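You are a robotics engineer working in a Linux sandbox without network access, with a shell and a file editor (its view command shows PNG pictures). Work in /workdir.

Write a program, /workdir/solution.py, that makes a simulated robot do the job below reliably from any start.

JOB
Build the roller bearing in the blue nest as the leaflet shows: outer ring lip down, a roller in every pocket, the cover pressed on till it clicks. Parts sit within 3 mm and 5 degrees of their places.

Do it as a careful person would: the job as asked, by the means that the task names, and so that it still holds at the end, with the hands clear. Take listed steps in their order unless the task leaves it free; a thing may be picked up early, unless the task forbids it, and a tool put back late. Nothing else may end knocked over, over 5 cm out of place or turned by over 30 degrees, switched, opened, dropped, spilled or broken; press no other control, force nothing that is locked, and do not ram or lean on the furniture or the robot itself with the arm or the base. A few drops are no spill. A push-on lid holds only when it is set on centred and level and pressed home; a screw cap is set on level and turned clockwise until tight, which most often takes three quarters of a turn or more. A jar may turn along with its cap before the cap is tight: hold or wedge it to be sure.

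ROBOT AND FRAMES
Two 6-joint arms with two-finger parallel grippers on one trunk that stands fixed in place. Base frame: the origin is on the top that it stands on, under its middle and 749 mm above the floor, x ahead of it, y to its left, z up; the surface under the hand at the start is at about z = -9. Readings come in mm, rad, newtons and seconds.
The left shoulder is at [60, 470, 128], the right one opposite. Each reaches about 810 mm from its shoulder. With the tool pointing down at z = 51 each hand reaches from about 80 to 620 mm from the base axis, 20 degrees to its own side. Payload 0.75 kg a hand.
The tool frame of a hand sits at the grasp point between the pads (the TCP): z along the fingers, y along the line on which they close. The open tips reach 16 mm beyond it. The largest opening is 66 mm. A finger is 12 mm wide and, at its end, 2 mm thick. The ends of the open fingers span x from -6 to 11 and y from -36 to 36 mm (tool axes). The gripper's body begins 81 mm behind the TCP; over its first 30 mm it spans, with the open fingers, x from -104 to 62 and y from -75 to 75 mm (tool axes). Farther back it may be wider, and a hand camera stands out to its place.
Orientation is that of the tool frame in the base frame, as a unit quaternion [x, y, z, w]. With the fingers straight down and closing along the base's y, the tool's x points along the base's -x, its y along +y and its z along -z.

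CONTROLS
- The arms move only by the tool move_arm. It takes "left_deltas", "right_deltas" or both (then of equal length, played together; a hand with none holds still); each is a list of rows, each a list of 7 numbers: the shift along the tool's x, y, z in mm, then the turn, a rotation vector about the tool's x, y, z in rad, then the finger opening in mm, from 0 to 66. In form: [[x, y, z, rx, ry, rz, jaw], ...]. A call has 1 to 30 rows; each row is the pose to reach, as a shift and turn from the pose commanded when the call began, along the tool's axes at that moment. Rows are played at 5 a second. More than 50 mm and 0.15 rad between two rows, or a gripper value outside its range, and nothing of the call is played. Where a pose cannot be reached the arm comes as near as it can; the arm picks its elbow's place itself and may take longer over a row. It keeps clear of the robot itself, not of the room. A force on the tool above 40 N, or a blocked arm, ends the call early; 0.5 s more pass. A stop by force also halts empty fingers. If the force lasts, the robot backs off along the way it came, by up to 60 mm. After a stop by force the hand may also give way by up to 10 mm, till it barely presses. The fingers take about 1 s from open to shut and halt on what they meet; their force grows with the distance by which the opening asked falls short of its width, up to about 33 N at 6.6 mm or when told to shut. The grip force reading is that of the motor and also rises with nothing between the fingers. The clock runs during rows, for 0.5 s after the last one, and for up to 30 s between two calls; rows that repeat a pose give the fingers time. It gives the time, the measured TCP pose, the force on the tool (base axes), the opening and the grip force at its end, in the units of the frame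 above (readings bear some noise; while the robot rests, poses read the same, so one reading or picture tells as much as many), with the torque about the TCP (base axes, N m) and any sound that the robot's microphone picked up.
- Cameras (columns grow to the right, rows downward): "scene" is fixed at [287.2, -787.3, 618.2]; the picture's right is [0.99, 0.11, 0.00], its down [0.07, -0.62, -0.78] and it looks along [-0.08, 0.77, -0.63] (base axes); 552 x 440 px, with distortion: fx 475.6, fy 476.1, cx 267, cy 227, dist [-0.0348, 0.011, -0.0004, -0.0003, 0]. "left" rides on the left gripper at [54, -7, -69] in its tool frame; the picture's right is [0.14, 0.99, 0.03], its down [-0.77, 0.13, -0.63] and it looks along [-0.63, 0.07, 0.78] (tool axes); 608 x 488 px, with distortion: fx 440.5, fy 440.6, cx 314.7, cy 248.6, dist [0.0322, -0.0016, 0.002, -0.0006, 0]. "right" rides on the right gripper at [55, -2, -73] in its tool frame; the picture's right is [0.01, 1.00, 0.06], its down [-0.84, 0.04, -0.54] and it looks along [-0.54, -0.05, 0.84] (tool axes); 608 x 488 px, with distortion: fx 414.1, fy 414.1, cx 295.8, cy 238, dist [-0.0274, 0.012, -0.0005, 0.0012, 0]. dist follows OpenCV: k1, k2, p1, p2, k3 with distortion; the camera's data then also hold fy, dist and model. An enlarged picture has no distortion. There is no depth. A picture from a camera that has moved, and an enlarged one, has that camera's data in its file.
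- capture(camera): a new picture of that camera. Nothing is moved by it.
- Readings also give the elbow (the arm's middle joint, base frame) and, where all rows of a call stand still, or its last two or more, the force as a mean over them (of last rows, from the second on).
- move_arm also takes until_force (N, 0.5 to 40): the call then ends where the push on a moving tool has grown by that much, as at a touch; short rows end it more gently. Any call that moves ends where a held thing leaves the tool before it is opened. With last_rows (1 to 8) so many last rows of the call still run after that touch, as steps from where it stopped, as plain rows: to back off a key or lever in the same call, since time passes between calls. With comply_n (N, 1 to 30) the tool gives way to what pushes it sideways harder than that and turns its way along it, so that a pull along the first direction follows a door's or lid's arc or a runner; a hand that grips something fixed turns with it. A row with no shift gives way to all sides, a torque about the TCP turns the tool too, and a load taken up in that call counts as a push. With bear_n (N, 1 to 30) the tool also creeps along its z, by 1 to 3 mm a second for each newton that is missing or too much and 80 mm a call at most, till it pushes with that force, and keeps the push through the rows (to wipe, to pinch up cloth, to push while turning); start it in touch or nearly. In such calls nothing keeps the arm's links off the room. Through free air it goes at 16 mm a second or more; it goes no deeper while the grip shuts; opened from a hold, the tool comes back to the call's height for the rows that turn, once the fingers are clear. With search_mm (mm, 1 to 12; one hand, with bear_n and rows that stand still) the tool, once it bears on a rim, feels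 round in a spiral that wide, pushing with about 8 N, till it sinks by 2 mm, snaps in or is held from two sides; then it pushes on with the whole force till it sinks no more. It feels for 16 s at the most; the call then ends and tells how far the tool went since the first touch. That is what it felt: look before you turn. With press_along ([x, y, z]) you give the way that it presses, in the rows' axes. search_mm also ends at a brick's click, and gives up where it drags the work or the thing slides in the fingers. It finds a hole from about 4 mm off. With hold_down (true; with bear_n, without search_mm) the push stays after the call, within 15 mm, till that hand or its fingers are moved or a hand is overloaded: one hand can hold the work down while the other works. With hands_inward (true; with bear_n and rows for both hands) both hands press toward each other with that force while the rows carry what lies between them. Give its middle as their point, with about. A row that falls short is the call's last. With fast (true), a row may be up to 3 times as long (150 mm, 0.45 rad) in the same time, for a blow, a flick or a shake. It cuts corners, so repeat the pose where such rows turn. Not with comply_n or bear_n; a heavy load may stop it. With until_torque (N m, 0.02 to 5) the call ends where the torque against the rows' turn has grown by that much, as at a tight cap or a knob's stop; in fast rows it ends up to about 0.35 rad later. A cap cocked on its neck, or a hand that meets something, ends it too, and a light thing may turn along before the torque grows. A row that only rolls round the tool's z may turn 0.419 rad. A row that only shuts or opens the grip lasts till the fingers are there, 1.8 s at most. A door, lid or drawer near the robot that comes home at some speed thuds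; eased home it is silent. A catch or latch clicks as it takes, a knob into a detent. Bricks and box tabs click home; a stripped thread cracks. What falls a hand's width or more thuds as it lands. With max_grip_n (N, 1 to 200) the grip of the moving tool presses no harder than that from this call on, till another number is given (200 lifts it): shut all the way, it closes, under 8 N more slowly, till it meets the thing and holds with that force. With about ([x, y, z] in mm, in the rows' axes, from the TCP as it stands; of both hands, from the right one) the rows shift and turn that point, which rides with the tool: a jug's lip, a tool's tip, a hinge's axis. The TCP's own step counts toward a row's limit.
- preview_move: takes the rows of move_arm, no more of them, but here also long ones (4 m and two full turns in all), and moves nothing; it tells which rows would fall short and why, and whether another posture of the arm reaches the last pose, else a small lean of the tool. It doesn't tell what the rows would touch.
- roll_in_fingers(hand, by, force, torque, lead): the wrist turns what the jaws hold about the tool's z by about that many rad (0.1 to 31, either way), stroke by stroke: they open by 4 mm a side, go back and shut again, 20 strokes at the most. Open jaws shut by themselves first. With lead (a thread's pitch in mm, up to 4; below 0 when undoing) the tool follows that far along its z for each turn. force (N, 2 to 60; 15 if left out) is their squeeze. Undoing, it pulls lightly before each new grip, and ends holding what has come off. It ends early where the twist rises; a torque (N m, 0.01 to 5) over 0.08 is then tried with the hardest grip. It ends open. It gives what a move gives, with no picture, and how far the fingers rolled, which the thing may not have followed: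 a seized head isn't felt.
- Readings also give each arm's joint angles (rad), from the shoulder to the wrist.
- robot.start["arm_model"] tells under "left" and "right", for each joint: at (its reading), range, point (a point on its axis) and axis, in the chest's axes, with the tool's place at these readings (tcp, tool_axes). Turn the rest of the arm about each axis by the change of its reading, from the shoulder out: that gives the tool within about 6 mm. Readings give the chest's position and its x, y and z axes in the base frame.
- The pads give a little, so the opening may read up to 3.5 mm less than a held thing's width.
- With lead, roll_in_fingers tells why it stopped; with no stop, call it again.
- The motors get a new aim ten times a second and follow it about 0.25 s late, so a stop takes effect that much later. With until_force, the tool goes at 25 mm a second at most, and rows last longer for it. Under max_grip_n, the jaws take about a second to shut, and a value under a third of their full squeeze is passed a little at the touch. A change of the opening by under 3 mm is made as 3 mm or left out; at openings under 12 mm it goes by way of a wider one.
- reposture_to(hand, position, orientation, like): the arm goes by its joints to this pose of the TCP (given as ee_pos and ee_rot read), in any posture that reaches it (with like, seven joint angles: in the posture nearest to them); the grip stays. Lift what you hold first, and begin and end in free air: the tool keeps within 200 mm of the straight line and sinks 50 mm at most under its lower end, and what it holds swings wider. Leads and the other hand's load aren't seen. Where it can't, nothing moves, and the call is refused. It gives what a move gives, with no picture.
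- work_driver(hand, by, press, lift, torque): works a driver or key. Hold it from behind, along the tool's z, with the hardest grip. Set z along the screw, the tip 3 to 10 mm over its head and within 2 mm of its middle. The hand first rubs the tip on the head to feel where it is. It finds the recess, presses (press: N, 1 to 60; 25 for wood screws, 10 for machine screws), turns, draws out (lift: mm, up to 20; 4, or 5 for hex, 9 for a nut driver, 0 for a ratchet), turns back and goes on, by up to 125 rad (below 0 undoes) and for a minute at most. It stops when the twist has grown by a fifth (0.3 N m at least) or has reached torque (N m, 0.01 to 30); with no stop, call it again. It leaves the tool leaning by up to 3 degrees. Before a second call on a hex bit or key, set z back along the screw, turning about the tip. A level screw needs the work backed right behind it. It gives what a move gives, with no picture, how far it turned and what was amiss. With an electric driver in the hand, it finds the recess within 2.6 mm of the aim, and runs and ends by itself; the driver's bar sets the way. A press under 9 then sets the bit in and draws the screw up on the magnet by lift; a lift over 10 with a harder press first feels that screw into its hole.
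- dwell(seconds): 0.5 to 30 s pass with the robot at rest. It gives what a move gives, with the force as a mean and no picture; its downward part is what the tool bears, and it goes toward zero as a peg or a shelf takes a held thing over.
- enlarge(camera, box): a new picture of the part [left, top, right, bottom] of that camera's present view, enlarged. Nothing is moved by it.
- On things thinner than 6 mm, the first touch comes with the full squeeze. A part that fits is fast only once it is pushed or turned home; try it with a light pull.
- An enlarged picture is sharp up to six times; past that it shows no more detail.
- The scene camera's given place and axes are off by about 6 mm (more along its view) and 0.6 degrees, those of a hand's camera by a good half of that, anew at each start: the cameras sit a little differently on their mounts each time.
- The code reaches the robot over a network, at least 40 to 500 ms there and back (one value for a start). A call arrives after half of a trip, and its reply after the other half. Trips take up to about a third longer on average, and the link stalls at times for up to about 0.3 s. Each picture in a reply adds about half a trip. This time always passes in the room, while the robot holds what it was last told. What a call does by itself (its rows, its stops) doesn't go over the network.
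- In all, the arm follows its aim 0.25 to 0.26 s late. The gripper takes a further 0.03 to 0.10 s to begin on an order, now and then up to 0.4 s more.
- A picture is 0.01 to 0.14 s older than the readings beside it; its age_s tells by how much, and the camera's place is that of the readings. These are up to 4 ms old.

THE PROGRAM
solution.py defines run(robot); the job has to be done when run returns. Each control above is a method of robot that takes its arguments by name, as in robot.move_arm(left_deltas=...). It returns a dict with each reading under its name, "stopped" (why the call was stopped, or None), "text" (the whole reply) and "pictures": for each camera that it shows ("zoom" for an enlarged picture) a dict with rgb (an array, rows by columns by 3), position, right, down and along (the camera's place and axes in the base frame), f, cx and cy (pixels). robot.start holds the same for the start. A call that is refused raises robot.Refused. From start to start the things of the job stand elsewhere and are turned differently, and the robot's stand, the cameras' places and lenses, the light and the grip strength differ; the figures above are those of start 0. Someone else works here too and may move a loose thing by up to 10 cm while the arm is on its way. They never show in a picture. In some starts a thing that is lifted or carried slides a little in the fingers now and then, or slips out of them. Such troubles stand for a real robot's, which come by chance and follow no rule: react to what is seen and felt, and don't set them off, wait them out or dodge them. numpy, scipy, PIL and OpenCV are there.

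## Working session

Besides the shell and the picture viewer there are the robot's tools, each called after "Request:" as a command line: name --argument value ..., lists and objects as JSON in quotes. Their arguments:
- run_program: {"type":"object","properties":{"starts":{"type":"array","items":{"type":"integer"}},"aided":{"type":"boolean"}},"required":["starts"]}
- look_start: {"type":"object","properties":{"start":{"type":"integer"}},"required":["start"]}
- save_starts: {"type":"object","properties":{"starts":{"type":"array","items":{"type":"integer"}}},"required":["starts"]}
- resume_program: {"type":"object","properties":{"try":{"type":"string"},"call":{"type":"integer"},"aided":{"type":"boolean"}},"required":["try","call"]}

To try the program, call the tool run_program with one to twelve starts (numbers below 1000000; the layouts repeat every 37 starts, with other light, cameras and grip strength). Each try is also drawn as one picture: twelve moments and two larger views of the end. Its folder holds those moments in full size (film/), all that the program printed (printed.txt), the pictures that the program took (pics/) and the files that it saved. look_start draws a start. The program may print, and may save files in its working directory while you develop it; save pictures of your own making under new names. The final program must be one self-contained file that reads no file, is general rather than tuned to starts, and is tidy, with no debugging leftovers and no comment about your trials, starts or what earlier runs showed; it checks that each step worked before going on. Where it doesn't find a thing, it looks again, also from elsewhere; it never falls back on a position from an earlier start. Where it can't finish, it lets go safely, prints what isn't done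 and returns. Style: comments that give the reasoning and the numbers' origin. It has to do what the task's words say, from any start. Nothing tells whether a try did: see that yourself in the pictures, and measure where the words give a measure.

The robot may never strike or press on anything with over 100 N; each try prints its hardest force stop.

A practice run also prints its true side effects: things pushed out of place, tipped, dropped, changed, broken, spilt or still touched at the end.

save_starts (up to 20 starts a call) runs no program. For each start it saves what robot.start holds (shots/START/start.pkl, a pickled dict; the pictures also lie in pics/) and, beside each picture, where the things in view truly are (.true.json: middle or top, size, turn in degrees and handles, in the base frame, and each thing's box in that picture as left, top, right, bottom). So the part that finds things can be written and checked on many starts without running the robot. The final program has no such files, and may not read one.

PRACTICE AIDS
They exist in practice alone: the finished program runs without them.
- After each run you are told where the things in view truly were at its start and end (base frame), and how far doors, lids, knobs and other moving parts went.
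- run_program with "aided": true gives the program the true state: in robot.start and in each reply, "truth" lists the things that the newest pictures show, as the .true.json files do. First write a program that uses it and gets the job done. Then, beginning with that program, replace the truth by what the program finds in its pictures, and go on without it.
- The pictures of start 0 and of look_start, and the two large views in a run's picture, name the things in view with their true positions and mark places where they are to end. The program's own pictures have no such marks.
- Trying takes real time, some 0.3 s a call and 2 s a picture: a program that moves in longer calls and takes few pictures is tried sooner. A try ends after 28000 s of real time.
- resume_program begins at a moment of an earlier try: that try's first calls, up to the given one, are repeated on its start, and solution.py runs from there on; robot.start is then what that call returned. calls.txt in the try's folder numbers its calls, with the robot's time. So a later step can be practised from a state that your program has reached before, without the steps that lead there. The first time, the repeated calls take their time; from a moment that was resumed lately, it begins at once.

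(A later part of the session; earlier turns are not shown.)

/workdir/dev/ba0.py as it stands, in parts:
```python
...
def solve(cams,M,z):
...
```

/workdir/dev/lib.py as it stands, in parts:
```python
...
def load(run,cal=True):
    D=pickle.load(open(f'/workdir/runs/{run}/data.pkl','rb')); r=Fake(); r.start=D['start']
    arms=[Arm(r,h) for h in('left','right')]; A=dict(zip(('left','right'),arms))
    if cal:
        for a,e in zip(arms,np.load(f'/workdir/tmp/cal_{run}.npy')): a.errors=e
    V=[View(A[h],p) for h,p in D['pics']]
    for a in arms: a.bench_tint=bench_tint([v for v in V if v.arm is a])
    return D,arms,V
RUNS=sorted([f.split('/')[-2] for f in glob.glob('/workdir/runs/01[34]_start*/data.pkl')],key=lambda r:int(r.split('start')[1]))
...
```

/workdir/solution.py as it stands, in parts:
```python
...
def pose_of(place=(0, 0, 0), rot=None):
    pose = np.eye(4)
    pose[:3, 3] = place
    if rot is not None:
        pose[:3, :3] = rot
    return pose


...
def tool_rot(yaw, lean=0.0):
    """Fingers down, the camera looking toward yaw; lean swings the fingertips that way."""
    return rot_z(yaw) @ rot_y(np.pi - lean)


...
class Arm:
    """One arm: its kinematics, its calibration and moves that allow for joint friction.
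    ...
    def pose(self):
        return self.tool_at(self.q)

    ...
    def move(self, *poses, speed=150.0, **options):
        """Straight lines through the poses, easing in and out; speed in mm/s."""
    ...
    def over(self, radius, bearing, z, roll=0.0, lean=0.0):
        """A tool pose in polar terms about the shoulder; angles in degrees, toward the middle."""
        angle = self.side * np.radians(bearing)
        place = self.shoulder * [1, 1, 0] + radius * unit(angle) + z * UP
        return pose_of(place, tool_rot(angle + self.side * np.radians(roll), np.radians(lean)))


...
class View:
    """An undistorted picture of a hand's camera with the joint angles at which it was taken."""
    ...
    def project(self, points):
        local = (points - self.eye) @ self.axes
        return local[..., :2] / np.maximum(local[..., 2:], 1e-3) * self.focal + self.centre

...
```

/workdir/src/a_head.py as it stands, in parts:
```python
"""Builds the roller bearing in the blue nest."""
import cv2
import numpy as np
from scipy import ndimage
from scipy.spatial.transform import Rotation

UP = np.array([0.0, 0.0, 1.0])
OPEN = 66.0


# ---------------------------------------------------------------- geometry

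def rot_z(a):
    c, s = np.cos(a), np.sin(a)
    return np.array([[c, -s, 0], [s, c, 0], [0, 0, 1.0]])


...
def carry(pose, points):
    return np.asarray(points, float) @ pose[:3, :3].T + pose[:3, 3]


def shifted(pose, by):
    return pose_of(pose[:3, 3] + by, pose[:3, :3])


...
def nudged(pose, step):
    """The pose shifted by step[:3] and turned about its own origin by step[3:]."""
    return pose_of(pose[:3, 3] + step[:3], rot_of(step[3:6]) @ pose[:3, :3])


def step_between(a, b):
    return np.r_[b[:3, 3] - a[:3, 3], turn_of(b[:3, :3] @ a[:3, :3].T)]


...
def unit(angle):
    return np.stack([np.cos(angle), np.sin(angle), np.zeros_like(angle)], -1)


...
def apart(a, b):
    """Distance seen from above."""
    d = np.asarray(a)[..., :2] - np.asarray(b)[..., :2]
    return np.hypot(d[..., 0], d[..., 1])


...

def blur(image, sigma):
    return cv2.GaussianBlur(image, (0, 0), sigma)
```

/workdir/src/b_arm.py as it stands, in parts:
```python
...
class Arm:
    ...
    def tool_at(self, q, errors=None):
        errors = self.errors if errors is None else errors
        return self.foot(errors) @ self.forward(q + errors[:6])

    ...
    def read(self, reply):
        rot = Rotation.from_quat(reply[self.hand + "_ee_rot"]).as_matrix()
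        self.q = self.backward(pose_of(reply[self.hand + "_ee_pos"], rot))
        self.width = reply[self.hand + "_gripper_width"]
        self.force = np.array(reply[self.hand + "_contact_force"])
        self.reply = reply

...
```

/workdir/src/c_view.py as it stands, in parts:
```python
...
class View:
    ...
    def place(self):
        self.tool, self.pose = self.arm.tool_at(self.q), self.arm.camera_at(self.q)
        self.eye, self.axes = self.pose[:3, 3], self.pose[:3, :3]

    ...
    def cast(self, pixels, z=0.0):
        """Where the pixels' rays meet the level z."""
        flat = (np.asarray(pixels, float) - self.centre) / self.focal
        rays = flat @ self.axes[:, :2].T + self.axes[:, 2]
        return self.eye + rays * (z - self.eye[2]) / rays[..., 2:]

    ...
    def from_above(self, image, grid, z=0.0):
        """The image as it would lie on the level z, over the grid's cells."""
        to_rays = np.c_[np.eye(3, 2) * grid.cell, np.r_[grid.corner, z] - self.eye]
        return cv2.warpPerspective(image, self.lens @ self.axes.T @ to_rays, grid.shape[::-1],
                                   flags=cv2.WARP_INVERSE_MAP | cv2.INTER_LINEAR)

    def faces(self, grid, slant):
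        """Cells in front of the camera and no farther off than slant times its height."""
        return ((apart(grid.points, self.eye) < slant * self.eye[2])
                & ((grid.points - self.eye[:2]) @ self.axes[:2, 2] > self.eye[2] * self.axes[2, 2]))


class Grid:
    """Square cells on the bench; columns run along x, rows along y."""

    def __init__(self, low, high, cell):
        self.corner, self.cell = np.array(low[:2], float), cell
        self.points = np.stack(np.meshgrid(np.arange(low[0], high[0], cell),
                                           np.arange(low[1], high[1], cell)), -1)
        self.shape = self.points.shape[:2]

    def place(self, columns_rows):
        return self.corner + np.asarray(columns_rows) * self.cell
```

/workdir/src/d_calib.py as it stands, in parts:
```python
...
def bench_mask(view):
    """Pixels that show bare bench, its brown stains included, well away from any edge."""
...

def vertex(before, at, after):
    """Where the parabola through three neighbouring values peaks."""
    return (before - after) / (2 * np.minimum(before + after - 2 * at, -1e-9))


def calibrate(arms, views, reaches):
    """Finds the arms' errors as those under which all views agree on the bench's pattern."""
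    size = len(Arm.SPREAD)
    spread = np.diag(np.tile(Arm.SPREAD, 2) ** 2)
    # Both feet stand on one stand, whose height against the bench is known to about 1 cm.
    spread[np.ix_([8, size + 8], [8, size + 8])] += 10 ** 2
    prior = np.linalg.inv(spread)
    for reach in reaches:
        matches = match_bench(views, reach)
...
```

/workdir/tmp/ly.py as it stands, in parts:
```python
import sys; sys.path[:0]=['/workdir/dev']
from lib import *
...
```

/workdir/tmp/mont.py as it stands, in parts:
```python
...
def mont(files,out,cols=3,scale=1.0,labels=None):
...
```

View /workdir/tmp/m1.png

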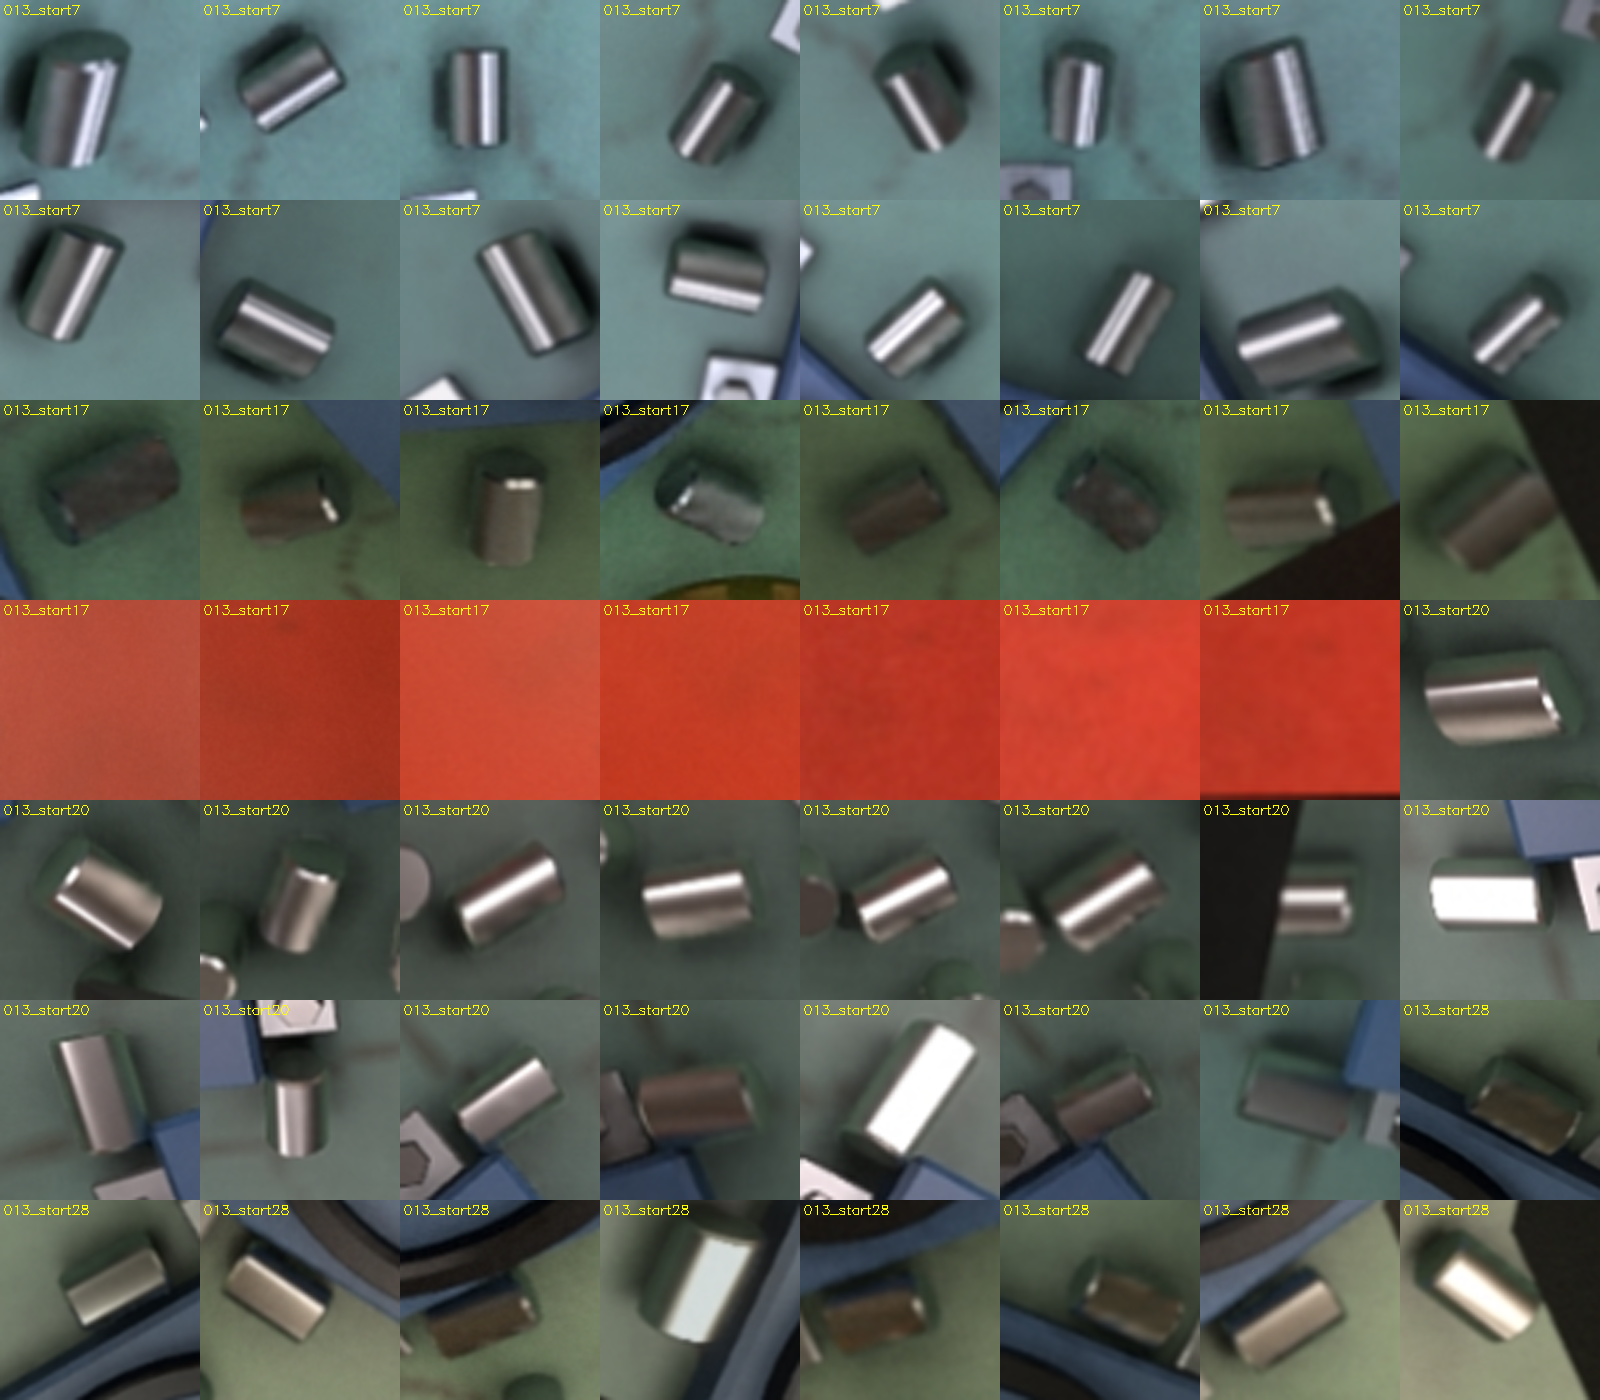

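```bash
cd /workdir && python3 - <<'E'
import json,glob
for s in range(37):
    T={}
    for f in glob.glob(f'/workdir/shots/{s}/pics/*.true.json'):
        J=json.load(open(f)); J=J if isinstance(J,list) else J.get('things',[])
        for t in J: T[t['name']]=t
    if 'leaflet' in T: t=T['leaflet']; print(s,[int(x) for x in t['centre'][:2]],int(t['yaw']),int(t['size'][1]),end=' | ')
E
cat > dev/t_grip.py <<'E'

import pickle
SURVEY = ([(200, b, 240, 0, -30) for b in (-15, 25, 65, 105, 140)]
          + [(270, b, 240, 0, -10) for b in (115, 88, 62, 36, 10, -15)]
          + [(350, -5, 240, 0, 0), (360, 15, 240, 0, 0), (390, 35, 240, 0, 0), (380, 55, 240, 0, -5), (380, 75, 240, 0, -5),
             (460, 65, 240, 0, 0), (460, 48, 240, 0, 5)]
          + [(440, 60, 180, 70, -10), (380, 50, 160, 140, 0), (380, 60, 150, 0, 15), (420, 65, 180, -70, -10), (400, 55, 160, -140, 0)])
def run(robot):
    arms=[Arm(robot,h) for h in ('left','right')]
    P=[]; TR={}; J=[]; G=[]
    for a in arms: a.move(a.over(230,10,250))
    for a in arms:
        for s in SURVEY:
            T=a.over(*s); ok=a.move(T)
            if not ok or 'reach' in a.reply['text']: print(a.hand,s,a.reply['stopped'],[l for l in a.reply['text'].split('\n') if 'reach' in l])
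            r=robot.capture(camera=a.hand); P.append((a.hand,r['pictures'][a.hand]))
            for t in r.get('truth') or []: TR[(t['name'],tuple(t['centre']))]=t
        a.move(a.over(230,10,250))
    L,R=arms
    L.move(pose_of([250,130,110],tool_rot(-np.pi/2,1.15)))
    for yaw,jaw in ((np.pi/2,66),(np.pi/2,15),(0,15),(np.pi,15)):
        R.jaw=jaw; R.move(pose_of([250,-200,110],tool_rot(yaw,0)))
        G.append((R.q,jaw,robot.capture(camera='left')['pictures']['left']))
        v=View(L,G[-1][2]); p=v.project(R.pose[:3,3]+[0,0,15]); p=np.clip(p,70,[530,410])
        G.append((R.q,jaw,robot.enlarge(camera='left',box=[int(p[0]-70),int(p[1]-70),int(p[0]+70),int(p[1]+70)])['pictures']['zoom']))
    pickle.dump(dict(pics=P,grip=G,truth=list(TR.values()),start=dict(robot.start)),open('data.pkl','wb'))
E
cat src/[abc]_*.py dev/t_grip.py > solution.py
```

```text
3 [575, 51] -95 194 | 4 [580, -254] -105 209 | 6 [543, -125] -76 184 | 7 [554, 57] -106 181 | 10 [627, 22] -82 206 | 13 [569, -91] -84 199 | 15 [636, 38] -88 196 | 21 [641, -145] -97 193 | 23 [609, -67] -97 187 | 25 [629, -136] -85 206 | 26 [573, -26] -95 193 | 27 [595, 19] -97 191 | 28 [582, -99] -89 204 | 29 [558, -52] -87 189 | 30 [570, -12] -81 180 | 32 [632, 40] -93 203 | 
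```

Request:
run_program --starts '[22,24,31,34,35,38]'

```text
start 22: the program ran to its end; ended at 180 s after 112 calls; force stops 0; side effects: none; picture: runs/014_start22/film.png
truly, at the start (base frame, mm): 
truly, at the end (base frame, mm):

start 24: the program ran to its end; ended at 210 s after 112 calls; force stops 0; side effects: none; picture: runs/014_start24/film.png
truly, at the start (base frame, mm): 
truly, at the end (base frame, mm):

start 31: the program ran to its end; ended at 177 s after 112 calls; force stops 0; side effects: none; picture: runs/014_start31/film.png
truly, at the start (base frame, mm): 
truly, at the end (base frame, mm):

start 34: the program ran to its end; ended at 195 s after 112 calls; force stops 0; side effects: none; picture: runs/014_start34/film.png
truly, at the start (base frame, mm): 
truly, at the end (base frame, mm):

start 35: the program ran to its end; ended at 222 s after 112 calls; force stops 0; side effects: none; picture: runs/014_start35/film.png
truly, at the start (base frame, mm): 
truly, at the end (base frame, mm):

start 38: the program ran to its end; ended at 194 s after 112 calls; force stops 0; side effects: none; picture: runs/014_start38/film.png
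truly, at the start (base frame, mm): 
truly, at the end (base frame, mm):
```

```bash
cd /workdir && cat > tmp/cal.py <<'E'
import sys,os; sys.path[:0]=['/workdir/dev']
from lib import *
for run in RUNS:
    if os.path.exists(f'/workdir/tmp/cal_{run}.npy'): continue
    t=time.time(); D,arms,V=load(run,False)
    for v in V: v.bare=bench_mask(v)
    m,N=calibrate(arms,V,(24,12,4))
    np.save(f'/workdir/tmp/cal_{run}.npy',[a.errors for a in arms])
    print(run,len(m),np.median(m).round(2),'%.0fs'%(time.time()-t))
E
python3 tmp/cal.py; cat > tmp/gr.py <<'E'
import sys,os; sys.path[:0]=['/workdir/dev']
from lib import *
D,(L,R),V=load('014_start24'); ims=[]
for i in (0,2,4,6,1,3,5,7):
    q,jaw,p=D['grip'][i]; v=View(L,p); T=R.tool_at(q); zoom=i%2
    c=.16 if zoom else .6; n=225
    a,z=np.meshgrid(np.arange(-n,n)*c,np.arange(-2*n,0)*c+25)
    P=np.stack([0*a+2.8,a,z],-1) if i<4 else np.stack([a,0*a,z],-1)
    px=v.project(carry(T,P)).astype(np.float32); im=cv2.remap(v.rgb,px[...,0],px[...,1],cv2.INTER_CUBIC)[...,::-1]
    im=np.clip(255*(im/160.)**.6,0,255).astype(np.uint8).copy(); st=10 if zoom else 25
    for k in range(-10,11):
        u=int(n+k*st/c); w=int(2*n+(k*st-25)/c)
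        cv2.line(im,(u,0),(u,450),(0,0,200)); cv2.line(im,(0,w),(450,w),(0,0,200)); cv2.putText(im,str(k*st),(u,445),0,.35,(0,255,255)); cv2.putText(im,str(k*st),(0,w),0,.35,(0,255,255))
    ims.append(im)
mont(ims,'/workdir/tmp/m1.png',4)
E
python3 tmp/gr.py
```

```text
014_start22 8019 0.76 11s
014_start24 7685 0.76 11s
014_start31 7989 0.81 10s
014_start34 8999 0.77 11s
014_start35 8021 0.78 11s
014_start38 10512 0.76 13s
```

View /workdir/tmp/m1.png

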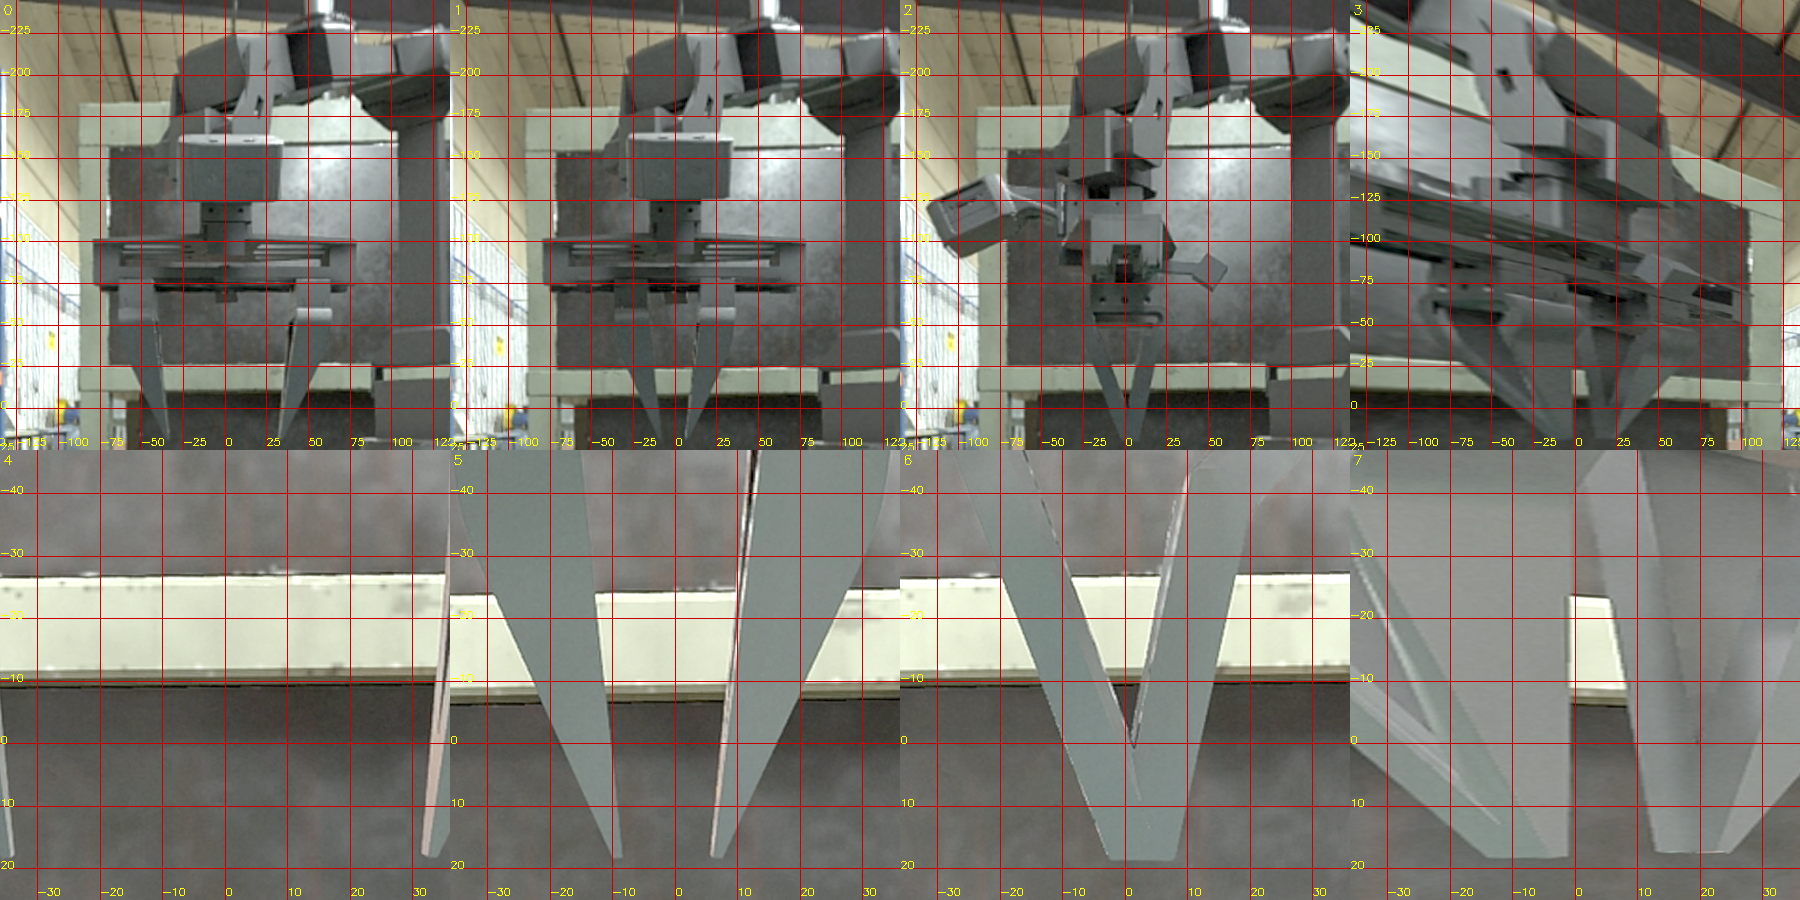

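```bash
cd /workdir && python3 - <<'E'
import re
s=open('src/a_head.py').read()
s=s.replace('''import cv2
import numpy as np
from scipy import ndimage
''','''from functools import cached_property

import cv2
import numpy as np
from scipy import ndimage
from scipy.spatial import cKDTree
''').replace('''OPEN = 66.0
''','''OPEN = 66.0
# The middle between the fingertips' ends in the tool frame, as the hands' cameras show it.
TIP = np.array([2.8, 0.0, 15.7])
''')
s=s.replace('''def blur(image''','''def finger(side, jaw, backs):
    """Corners of a finger's sections, backs mm behind its end, in the tool frame: it is a wedge
    with an end of 10 by 1.5 mm."""
    return np.array([TIP + [x * (5 + .27 * back), side * (jaw / 2 + y), -back]
                     for back in backs for x in (-1, 0, 1) for y in (.06 * back, 1.5 + .43 * back)])


def blur(image''')
open('src/a_head.py','w').write(s)
s=open('src/d_calib.py').read()
v=s[s.index('def vertex'):s.index('def calibrate')]
open('src/d_calib.py','w').write(s.replace(v,''))
open('src/a_head.py','a').write('\n'+v.rstrip()+'\n\n')
s=open('src/c_view.py').read()
s=s.replace('''

class Grid:''','''
    @cached_property
    def clear(self):
        """1 where neither a finger nor the picture's border is in the way."""
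        clear = np.zeros(self.rgb.shape[:2], np.uint8)
        clear[8:-8, 8:-8] = 1
        for side in (-1, 1):
            corners = self.project(carry(self.tool, finger(side, self.width, (0, 70))))
            cv2.fillConvexPoly(clear, cv2.convexHull(np.round(corners).astype(np.int32)), 0)
        return cv2.erode(clear, np.ones((7, 7)), iterations=int(round(self.focal[0] / 420)))

    @cached_property
    def edges(self):
        """The picture's edge points, to a fraction of a pixel, and their directions."""
        log = np.log(blur(self.rgb.astype(np.float32), .8) + 25)
        slope = (cv2.Scharr(log, -1, 1, 0) + 1j * cv2.Scharr(log, -1, 0, 1)) / 32
        # Squaring lets the colours add up whichever of them rises or falls.
        slope = np.sqrt(np.mean(slope ** 2, 2))
        steep = abs(slope)
        rows, columns = np.nonzero((steep > max(.012, 3 * np.median(steep))) & (self.clear > 0))
        at = steep[rows, columns]
        across = slope[rows, columns] / at
        before, after = (ndimage.map_coordinates(steep, [rows + s * across.imag, columns + s * across.real], order=1)
                         for s in (-1, 1))
        crest = (at > before) & (at >= after)
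        spots = columns + 1j * rows + across * vertex(before, at, after)
        return np.c_[spots.real, spots.imag][crest], np.c_[-across.imag, across.real][crest]

    @cached_property
    def edge_tree(self):
        return cKDTree(edge_key(*self.edges))

    def match(self, shape, pose):
        """The shape's points that this view should show, the pixel directions across their
        edges, and how many pixels that way the nearest like edge lies."""
        points, axes = carry(pose, shape.points), pose[:3, :3].T
        pixels = self.project(points)
        shown = ((np.sum((self.eye - points) * (shape.faces @ axes), 1) > 0)
                 & (ndimage.map_coordinates(self.clear, pixels.T[::-1], order=0) > 0))
        points, pixels = points[shown], pixels[shown]
        along = self.project(points + .1 * shape.runs[shown] @ axes) - pixels
        along /= np.linalg.norm(along, axis=1, keepdims=True) + 1e-9
        across = along[:, ::-1] * [1, -1]
        spots, runs = (e[self.edge_tree.query(edge_key(pixels, along))[1]] for e in self.edges)
        like = (abs(np.sum(runs * along, 1)) > .95) & (abs(np.sum((spots - pixels) * along, 1)) < 2.5)
        return points, across, np.where(like, np.sum((spots - pixels) * across, 1), 1e3)


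def doubled(directions):
    """Directions with their angle doubled, so that opposite ones become the same."""
    x, y = directions[:, 0], directions[:, 1]
    return np.c_[x * x - y * y, 2 * x * y] / (np.hypot(x, y)[:, None] + 1e-9)


def edge_key(pixels, directions):
    return np.c_[pixels, 5 * doubled(directions)]


class Grid:''')
s=s.rstrip()+'''

    def cells(self, points):
        """Rows and columns of the points."""
        return np.moveaxis((np.asarray(points)[..., 1::-1] - self.corner[::-1]) / self.cell, -1, 0)

    def gather(self, points, values):
        """Each column of the values summed up by the cell in which its point lies."""
        rows, columns = np.round(self.cells(points))
        inside = (rows >= 0) & (rows < self.shape[0]) & (columns >= 0) & (columns < self.shape[1])
        index = (rows * self.shape[1] + columns)[inside].astype(int)
        return [np.bincount(index, v, np.prod(self.shape)).reshape(self.shape).astype(np.float32)
                for v in values[inside].T]

'''
open('src/c_view.py','w').write(s)
E
cat > src/e_shapes.py <<'E'

# ---------------------------------------------------------------- the parts' shapes

def rim(radius, z, lean=0, centre=(0, 0, 0)):
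    """A round edge as rows of point, direction and the way its face looks: that leans outward
    from straight up by so many degrees."""
    out = unit(np.linspace(0, 2 * np.pi, int(20 + 2 * radius), endpoint=False))
    lean = np.radians(lean)
    return np.c_[out * radius + z * UP + centre, np.cross(UP, out), out * np.sin(lean) + UP * np.cos(lean)]


def pocket_rims(radius, z):
    """What the cage's posts keep of a round edge about each pocket."""
    rows = np.concatenate([rim(radius, z, 0, centre) for centre in POCKETS])
    return rows[abs(apart(rows, (0, 0)) - 34.5) < 4.8]


class Shape:
    """A part's edges about the middle of its foot, and the poses in which it is looked for."""

    def __init__(self, name, bore, radius, height, rims, rests=(np.eye(4),)):
        self.name, self.rests = name, rests
        self.sizes, self.rows = np.array([bore, radius, height]), np.concatenate(rims)
        self.resize(1.0)

    def resize(self, scale):
        self.scale = scale
        self.bore, self.radius, self.height = self.sizes * scale
        self.points, self.runs, self.faces = self.rows[:, :3] * scale, self.rows[:, 3:6], self.rows[:, 6:]


# Sizes in mm, measured in calibrated close pictures and given for an outer ring of 100 mm.
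POCKETS = 34.5 * unit(np.radians(np.arange(0, 360, 36)))
NEST = Shape("nest", 50.5, 60, 6, [rim(52.3, 6), rim(58.8, 6), rim(50.5, 4, -45), rim(60, 5, 45),
                                   rim(50.5, 0, -90), rim(60, 0, 90)])
OUTER = Shape("outer ring", 42.5, 50, 31, [rim(43.7, 31), rim(48.8, 31), rim(42.5, 29.8, -45), rim(50, 29.8, 45)])
LIP = Shape("lip", 40.4, 42.5, 2.3, [rim(41.5, 2.3, -90), rim(40.4, 1.3, -90)])
INNER = Shape("inner ring", 19, 26.5, 31, [rim(20.2, 31), rim(24.8, 31), rim(19, 29.8, -45), rim(26.5, 29, 45)])
COVER = Shape("cover", 29, 42, 4.4, [rim(29.3, 4.3), rim(41.3, 4.4), rim(42, 3.5, 45)])
CAGE = Shape("cage", 29, 40, 26.3, [pocket_rims(9.25, 26.3), pocket_rims(8.05, 25.1)],
             [pose_of(rot=rot_z(a)) for a in np.radians(np.arange(0, 36, 3))])
ROLLER = Shape("roller", 0, 7.7, 23, [rim(6.7, 23), rim(7.7, 22, 45)])


def outline_map(views, grid, z):
    """The views' edges laid on the level z. Those that truly lie there fall on each other."""
    coarse = Grid(grid.corner, grid.place(grid.shape[::-1]), 4 * grid.cell)
    spots, runs, seen = [], [], 0
    for view in views:
        pixels, along = view.edges
        here = view.cast(pixels, z)
        steep = apart(here, view.eye) < 1.3 * view.eye[2]
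        spots.append(here[steep])
        runs.append(doubled((view.cast(pixels + along, z) - here)[steep]))
        seen = seen + view.from_above(view.clear, coarse, z) * view.faces(coarse, 1.3).astype(np.float32)
    seen = cv2.resize(seen, grid.shape[::-1])
    return [blur(m, .8) / (seen + .5) for m in grid.gather(np.concatenate(spots), np.concatenate(runs))]


def likely_poses(shape, views, grid, feet, count):
    """The count poses on the grid, with the foot at one of the heights, that best suit the edges."""
    reach = int(shape.radius + shape.height)
    stamp = Grid((-reach, -reach), (reach + 1, reach + 1), 1)
    best, poses, which = np.full(grid.shape, -np.inf), [], np.zeros(grid.shape, int)
    for foot in feet:
        maps = outline_map(views, grid, foot + carry(shape.rests[0], shape.points)[:, 2].mean())
        for rest in shape.rests:
            wanted = stamp.gather(carry(rest, shape.points), doubled(shape.runs @ rest[:3, :3].T))
            score = sum(cv2.filter2D(m, -1, w, borderType=cv2.BORDER_CONSTANT) for m, w in zip(maps, wanted))
            which[score > best], best = len(poses), np.maximum(best, score)
            poses.append(shifted(rest, foot * UP))
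    rows, columns = np.nonzero((best == ndimage.maximum_filter(best, 9)) & (best > 1e-3))
    order = np.argsort(-best[rows, columns])[:count]
    return [shifted(poses[which[r, c]], np.r_[grid.points[r, c], 0]) for r, c in zip(rows[order], columns[order])]


def fit(shape, guess, views, spread):
    """The pose near the guess at which the shape lies on the pictures' edges, and the share of
    its points that then do. spread: how far the guess may be off (shift in mm, turn in rad)."""
    top = carry(guess, shape.height * UP)
    views = [v for v in views if apart(top, v.eye) < 1.3 * v.eye[2] or len(views) == 1]
    views = [v for v in views if len(v.match(shape, guess)[0]) > .25 * len(shape.points)]
    views = sorted(views, key=lambda v: np.linalg.norm(v.eye - top) / v.focal[0])[:8]
    prior = np.diag(1 / np.square(spread)) if np.ndim(spread) == 1 else np.linalg.inv(spread)
    pose, hits = guess, [[0]]
    for tolerance in (2, 1.5, 1, .7, .5, .4, .3, .3, .3):
        normal, pull, hits = prior.copy(), prior @ step_between(pose, guess), [np.zeros(10)]
        for view in views:
            points, across, miss = view.match(shape, pose)
            pixels_per_mm = view.focal[0] / np.linalg.norm(view.eye - top)
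            slope = np.einsum("ni,nij->nj", across, view.slope(points))
            rows = np.c_[slope, np.cross(points - pose[:3, 3], slope)]
            weight = np.exp(-np.minimum(.5 * (miss / max(tolerance * pixels_per_mm, .7)) ** 2, 50))
            normal += rows.T @ (rows * weight[:, None])
            pull += rows.T @ (weight * miss)
            hits.append(abs(miss) < max(.45 * pixels_per_mm, 1))
        pose = nudged(pose, np.linalg.solve(normal, pull))
    return pose, np.concatenate(hits).mean()

E
cat > tmp/det.py <<'E'
import sys,os; sys.path[:0]=['/workdir/dev']
from lib import *
G=Grid((-140,-620),(620,620),1.)
for run in [r for r in RUNS if len(sys.argv)<2 or r.split('start')[1] in sys.argv[1:]]:
    D,arms,V=load(run); t=time.time(); out=[]
    for sh,ft in ((NEST,12),(OUTER,0),(INNER,0),(CAGE,0),(COVER,12)):
        R=[]
        for s in (.97,1,1.03):
            sh.resize(s)
            for p in likely_poses(sh,V,G,[ft],3):
                R.append((*fit(sh,p,V,[3,3,2,1e-3,1e-3,.1]),s))
        R.sort(key=lambda r:-r[1]); p=R[0][0]; other=max([r[1] for r in R if apart(r[0][:3,3],p[:3,3])>15]+[0])
        R=[]
        for s in np.arange(.94,1.065,.01):
            sh.resize(s); R.append((*fit(sh,p,V,[3,3,2,1e-3,1e-3,.1]),s))
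        w=np.array([r[1] for r in R]); w=np.maximum(w-.8*w.max(),0); s=w@[r[2] for r in R]/w.sum()
        sh.resize(s); p,sc=fit(sh,p,V,[3,3,2,1e-3,1e-3,.1])
        out.append('%s %d,%d,%.1f s%.3f %.2f/%.2f'%(sh.name[:3],*p[:3,3],s,sc,other))
        if sh is OUTER: ROLLER.resize(s); out.append('lip%.2f'%fit(LIP,p,V,[.1,.1,.5,1e-3,1e-3,.1])[1])
    R=[fit(ROLLER,p,V,[2,2,3,1e-3,1e-3,.1]) for p in likely_poses(ROLLER,V,G,[0,4,8,12,16],20)]
    R.sort(key=lambda r:-r[1])
    print(run[9:],' | '.join(out),'%.0fs'%(time.time()-t)); print('    ',' '.join('%.2f(%.0f)'%(r[1],r[0][2,3]) for r in R[:14]))
E
(python3 tmp/det.py 0 1 5 6 7 12 13 16 17 > tmp/o1 & python3 tmp/det.py 20 22 24 28 31 33 34 35 38 > tmp/o2; wait); cat tmp/o1 tmp/o2
```

```text
0 nes 286,-47,12.6 s1.034 0.84/0.25 | out 437,-140,-0.3 s1.038 0.82/0.26 | lip0.51 | inn 269,122,-0.3 s1.042 0.80/0.43 | cag 50,198,0.2 s1.027 0.63/0.11 | cov 330,252,12.8 s1.036 0.84/0.31 11s
     0.82(-0) 0.72(0) 0.71(0) 0.71(0) 0.70(0) 0.69(0) 0.68(0) 0.68(-0) 0.66(-0) 0.63(-0) 0.39(0) 0.36(15) 0.33(4) 0.30(18)
1 nes 172,-39,12.1 s0.989 0.80/0.22 | out 58,145,0.2 s0.991 0.67/0.26 | lip0.50 | inn 249,174,0.1 s0.997 0.64/0.28 | cag 191,334,0.9 s0.990 0.54/0.18 | cov 353,263,11.1 s0.991 0.79/0.30 11s
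     0.67(-1) 0.67(0) 0.65(0) 0.65(-0) 0.64(-0) 0.64(0) 0.62(-0) 0.62(-0) 0.60(-0) 0.59(0) 0.42(15) 0.29(8) 0.27(13) 0.23(11)
5 nes 269,100,12.2 s1.023 0.76/0.27 | out 395,123,-0.3 s1.026 0.59/0.29 | lip0.46 | inn 135,69,-0.0 s1.026 0.67/0.39 | cag 253,337,1.0 s1.020 0.53/0.17 | cov 456,394,11.3 s1.022 0.73/0.29 11s
     0.71(-0) 0.68(-0) 0.68(0) 0.67(-1) 0.67(-0) 0.66(-0) 0.64(-0) 0.64(-0) 0.60(-0) 0.57(-1) 0.44(-1) 0.40(16) 0.38(5) 0.34(16)
6 nes 199,43,12.4 s1.025 0.84/0.28 | out 9,161,-0.1 s1.022 0.72/0.27 | lip0.66 | inn 207,204,-0.4 s1.031 0.75/0.39 | cag -81,327,-0.5 s1.018 0.64/0.17 | cov 427,227,11.0 s1.025 0.84/0.36 11s
     0.75(12) 0.74(0) 0.74(-0) 0.74(-0) 0.71(10) 0.70(-0) 0.69(-0) 0.69(-0) 0.68(-0) 0.66(-0) 0.40(-4) 0.39(-2) 0.37(16) 0.36(9)
7 nes 206,58,11.9 s0.974 0.79/0.00 | out 36,226,-0.8 s0.979 0.69/0.29 | lip0.53 | inn 335,-22,-0.2 s0.981 0.82/0.28 | cag 195,259,0.3 s0.977 0.62/0.24 | cov 346,337,10.5 s0.977 0.76/0.34 11s
     0.76(-0) 0.71(11) 0.71(-0) 0.71(-0) 0.71(0) 0.70(-0) 0.70(-1) 0.69(0) 0.55(15) 0.52(-6) 0.46(8) 0.41(-4) 0.41(15) 0.40(16)
12 nes 296,-110,12.5 s1.032 0.82/0.24 | out 175,260,-0.2 s1.035 0.72/0.29 | lip0.51 | inn 372,25,-0.3 s1.039 0.80/0.41 | cag 197,84,0.2 s1.025 0.60/0.18 | cov 398,234,11.0 s1.032 0.80/0.29 14s
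     0.75(-0) 0.75(0) 0.73(0) 0.72(0) 0.72(-0) 0.71(0) 0.71(0) 0.70(-0) 0.67(-0) 0.66(-0) 0.31(13) 0.30(4) 0.29(13) 0.27(17)
13 nes 254,67,12.5 s1.027 0.86/0.28 | out 320,210,-0.4 s1.030 0.76/0.28 | lip0.53 | inn 118,297,-0.1 s1.034 0.76/0.38 | cag 391,80,0.4 s1.022 0.68/0.17 | cov 304,407,12.5 s1.031 0.81/0.32 15s
     0.77(12) 0.74(12) 0.73(12) 0.71(-0) 0.70(12) 0.70(0) 0.69(0) 0.68(0) 0.66(0) 0.63(0) 0.34(3) 0.34(-6) 0.31(-3) 0.28(15)
16 nes 284,11,12.2 s1.005 0.84/0.27 | out 216,178,-0.0 s1.007 0.66/0.31 | lip0.69 | inn 379,99,-0.2 s1.011 0.78/0.53 | cag 185,350,1.3 s1.001 0.59/0.22 | cov 304,358,11.9 s1.005 0.85/0.32 14s
     0.74(-0) 0.73(0) 0.73(0) 0.72(0) 0.71(-0) 0.71(0) 0.70(-0) 0.68(0) 0.68(-0) 0.66(-0) 0.31(16) 0.30(10) 0.30(16) 0.29(10)
17 nes 294,15,12.7 s1.035 0.82/0.24 | out 181,225,-0.3 s1.037 0.69/0.22 | lip0.55 | inn 139,33,-0.2 s1.043 0.72/0.32 | cag 446,-84,0.6 s1.026 0.65/0.20 | cov 387,329,12.5 s1.038 0.82/0.33 14s
     0.76(12) 0.75(0) 0.74(-0) 0.72(12) 0.71(0) 0.69(-0) 0.68(0) 0.67(-0) 0.67(0) 0.43(2) 0.36(16) 0.36(12) 0.27(16) 0.21(3)
20 nes 280,-96,12.1 s1.026 0.87/0.30 | out 137,79,-0.7 s1.029 0.69/0.30 | lip0.53 | inn 409,-59,-0.4 s1.032 0.85/0.44 | cag 129,224,0.6 s1.021 0.63/0.21 | cov 368,240,11.6 s1.024 0.83/0.38 11s
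     0.81(-0) 0.78(0) 0.78(-0) 0.71(-0) 0.71(12) 0.70(0) 0.69(-0) 0.67(-0) 0.49(-4) 0.49(-2) 0.49(-5) 0.46(-3) 0.44(-6) 0.43(-2)
22 nes 279,-18,11.8 s0.992 0.85/0.28 | out 231,155,-0.1 s0.993 0.76/0.28 | lip0.69 | inn 230,312,0.1 s1.000 0.77/0.39 | cag 359,122,0.2 s0.987 0.68/0.17 | cov 547,237,12.2 s0.992 0.83/0.33 11s
     0.73(-0) 0.73(0) 0.73(-0) 0.71(0) 0.69(-0) 0.66(0) 0.64(-0) 0.62(1) 0.59(0) 0.59(1) 0.41(9) 0.35(4) 0.32(13) 0.31(12)
24 nes 298,-76,11.5 s0.980 0.87/0.26 | out 407,305,-0.2 s0.978 0.84/0.31 | lip0.65 | inn 186,251,-0.3 s0.985 0.75/0.37 | cag 97,55,0.7 s0.976 0.61/0.20 | cov 377,206,10.9 s0.980 0.83/0.34 11s
     0.77(0) 0.77(-0) 0.76(0) 0.75(0) 0.75(0) 0.75(-0) 0.73(0) 0.72(1) 0.71(0) 0.70(-0) 0.38(13) 0.36(-1) 0.35(14) 0.30(14)
28 nes 273,-61,12.4 s1.039 0.82/0.32 | out 223,189,-0.4 s1.040 0.72/0.25 | lip0.56 | inn 419,-112,-0.2 s1.047 0.79/0.36 | cag 202,300,0.3 s1.033 0.62/0.16 | cov 465,186,12.0 s1.039 0.77/0.35 12s
     0.75(0) 0.75(0) 0.74(0) 0.74(0) 0.67(0) 0.67(-1) 0.66(0) 0.58(-0) 0.50(-5) 0.50(-5) 0.40(-1) 0.35(11) 0.33(-3) 0.31(15)
31 nes 282,-9,12.2 s1.009 0.86/0.29 | out 470,274,-0.2 s1.010 0.79/0.35 | lip0.53 | inn 415,-17,-0.3 s1.017 0.83/0.40 | cag 156,164,1.0 s1.008 0.57/0.21 | cov 306,276,12.7 s1.010 0.76/0.37 13s
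     0.76(0) 0.75(-1) 0.72(-0) 0.69(-0) 0.68(-0) 0.67(-1) 0.67(-0) 0.67(4) 0.66(0) 0.65(-0) 0.44(18) 0.42(8) 0.33(16) 0.31(16)
33 nes 307,-93,12.4 s1.009 0.77/0.25 | out 241,81,-0.0 s1.013 0.66/0.30 | lip0.67 | inn 412,26,-0.2 s1.018 0.78/0.30 | cag 164,269,0.8 s1.010 0.62/0.18 | cov 414,188,11.0 s1.010 0.83/0.35 14s
     0.66(-0) 0.63(12) 0.63(-0) 0.61(-1) 0.60(-1) 0.59(-0) 0.58(-0) 0.57(-0) 0.56(11) 0.44(-5) 0.41(-2) 0.38(-3) 0.37(-5) 0.34(-3)
34 nes 294,40,11.7 s0.965 0.82/0.23 | out 283,189,0.1 s0.965 0.67/0.32 | lip0.54 | inn 92,329,0.9 s0.964 0.59/0.33 | cag 425,140,0.4 s0.965 0.57/0.14 | cov 439,318,11.3 s0.970 0.78/0.34 14s
     0.79(1) 0.78(0) 0.77(0) 0.73(-0) 0.73(-0) 0.73(0) 0.73(11) 0.71(11) 0.70(0) 0.67(-0) 0.34(14) 0.29(11) 0.26(15) 0.24(12)
35 nes 258,-59,12.6 s1.014 0.87/0.29 | out 223,294,-0.4 s1.016 0.73/0.37 | lip0.65 | inn 157,37,-0.2 s1.022 0.72/0.35 | cag 213,156,-0.7 s1.015 0.63/0.18 | cov 372,216,11.7 s1.016 0.85/0.36 16s
     0.82(0) 0.75(0) 0.74(-0) 0.72(0) 0.71(0) 0.70(0) 0.68(-0) 0.67(1) 0.34(17) 0.33(12) 0.30(15) 0.28(3) 0.28(3) 0.26(11)
38 nes 172,-39,12.1 s0.992 0.82/0.19 | out 57,145,0.5 s0.989 0.65/0.28 | lip0.47 | inn 248,174,-0.5 s1.000 0.70/0.35 | cag 190,334,0.8 s0.990 0.57/0.14 | cov 352,263,10.6 s0.993 0.79/0.31 15s
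     0.72(0) 0.72(0) 0.71(-0) 0.71(0) 0.70(-0) 0.68(0) 0.66(-1) 0.65(0) 0.64(1) 0.63(-0) 0.47(18) 0.35(15) 0.30(4) 0.28(16)
```

```bash
cd /workdir && cat > tmp/det2.py <<'E'
import sys,os,warnings; sys.path[:0]=['/workdir/dev']; warnings.simplefilter('ignore')
from lib import *
G=Grid((-140,-620),(620,620),1.); ims=[];lab=[]
for run in [r for r in RUNS if r.split('start')[1] in sys.argv[1:]]:
    D,arms,V=load(run)
    R=[fit(ROLLER,p,V,[2,2,3,1e-3,1e-3,.1]) for p in likely_poses(ROLLER,V,G,[0,4,8,12,16],20)]
    g=Grid((-200,-700),(750,700),1.5); St=[]
    for v in V:
        o=v.from_above(v.rgb,g,13).astype(np.float32); ok=(v.from_above(v.clear,g,13)>0)&v.faces(g,1.3); o[~ok]=np.nan; St.append(o)
    im=np.nan_to_num(np.nanmedian(St,0)).astype(np.uint8).transpose(1,0,2)[::-1,::-1,::-1].copy()
    for p,s in R:
        if s>.33:
            c=(int((700-p[1,3])/1.5),int((750-p[0,3])/1.5)); cv2.circle(im,c,12,(0,255,255)); cv2.putText(im,'%.2f'%s,(c[0]+12,c[1]),0,.4,(0,255,255))
    ims.append(im);lab.append(run)
mont(ims,'/workdir/tmp/m1.png',2,labels=lab)
E
python3 tmp/det2.py 7 35 38 20
```

```text
(no output)
```

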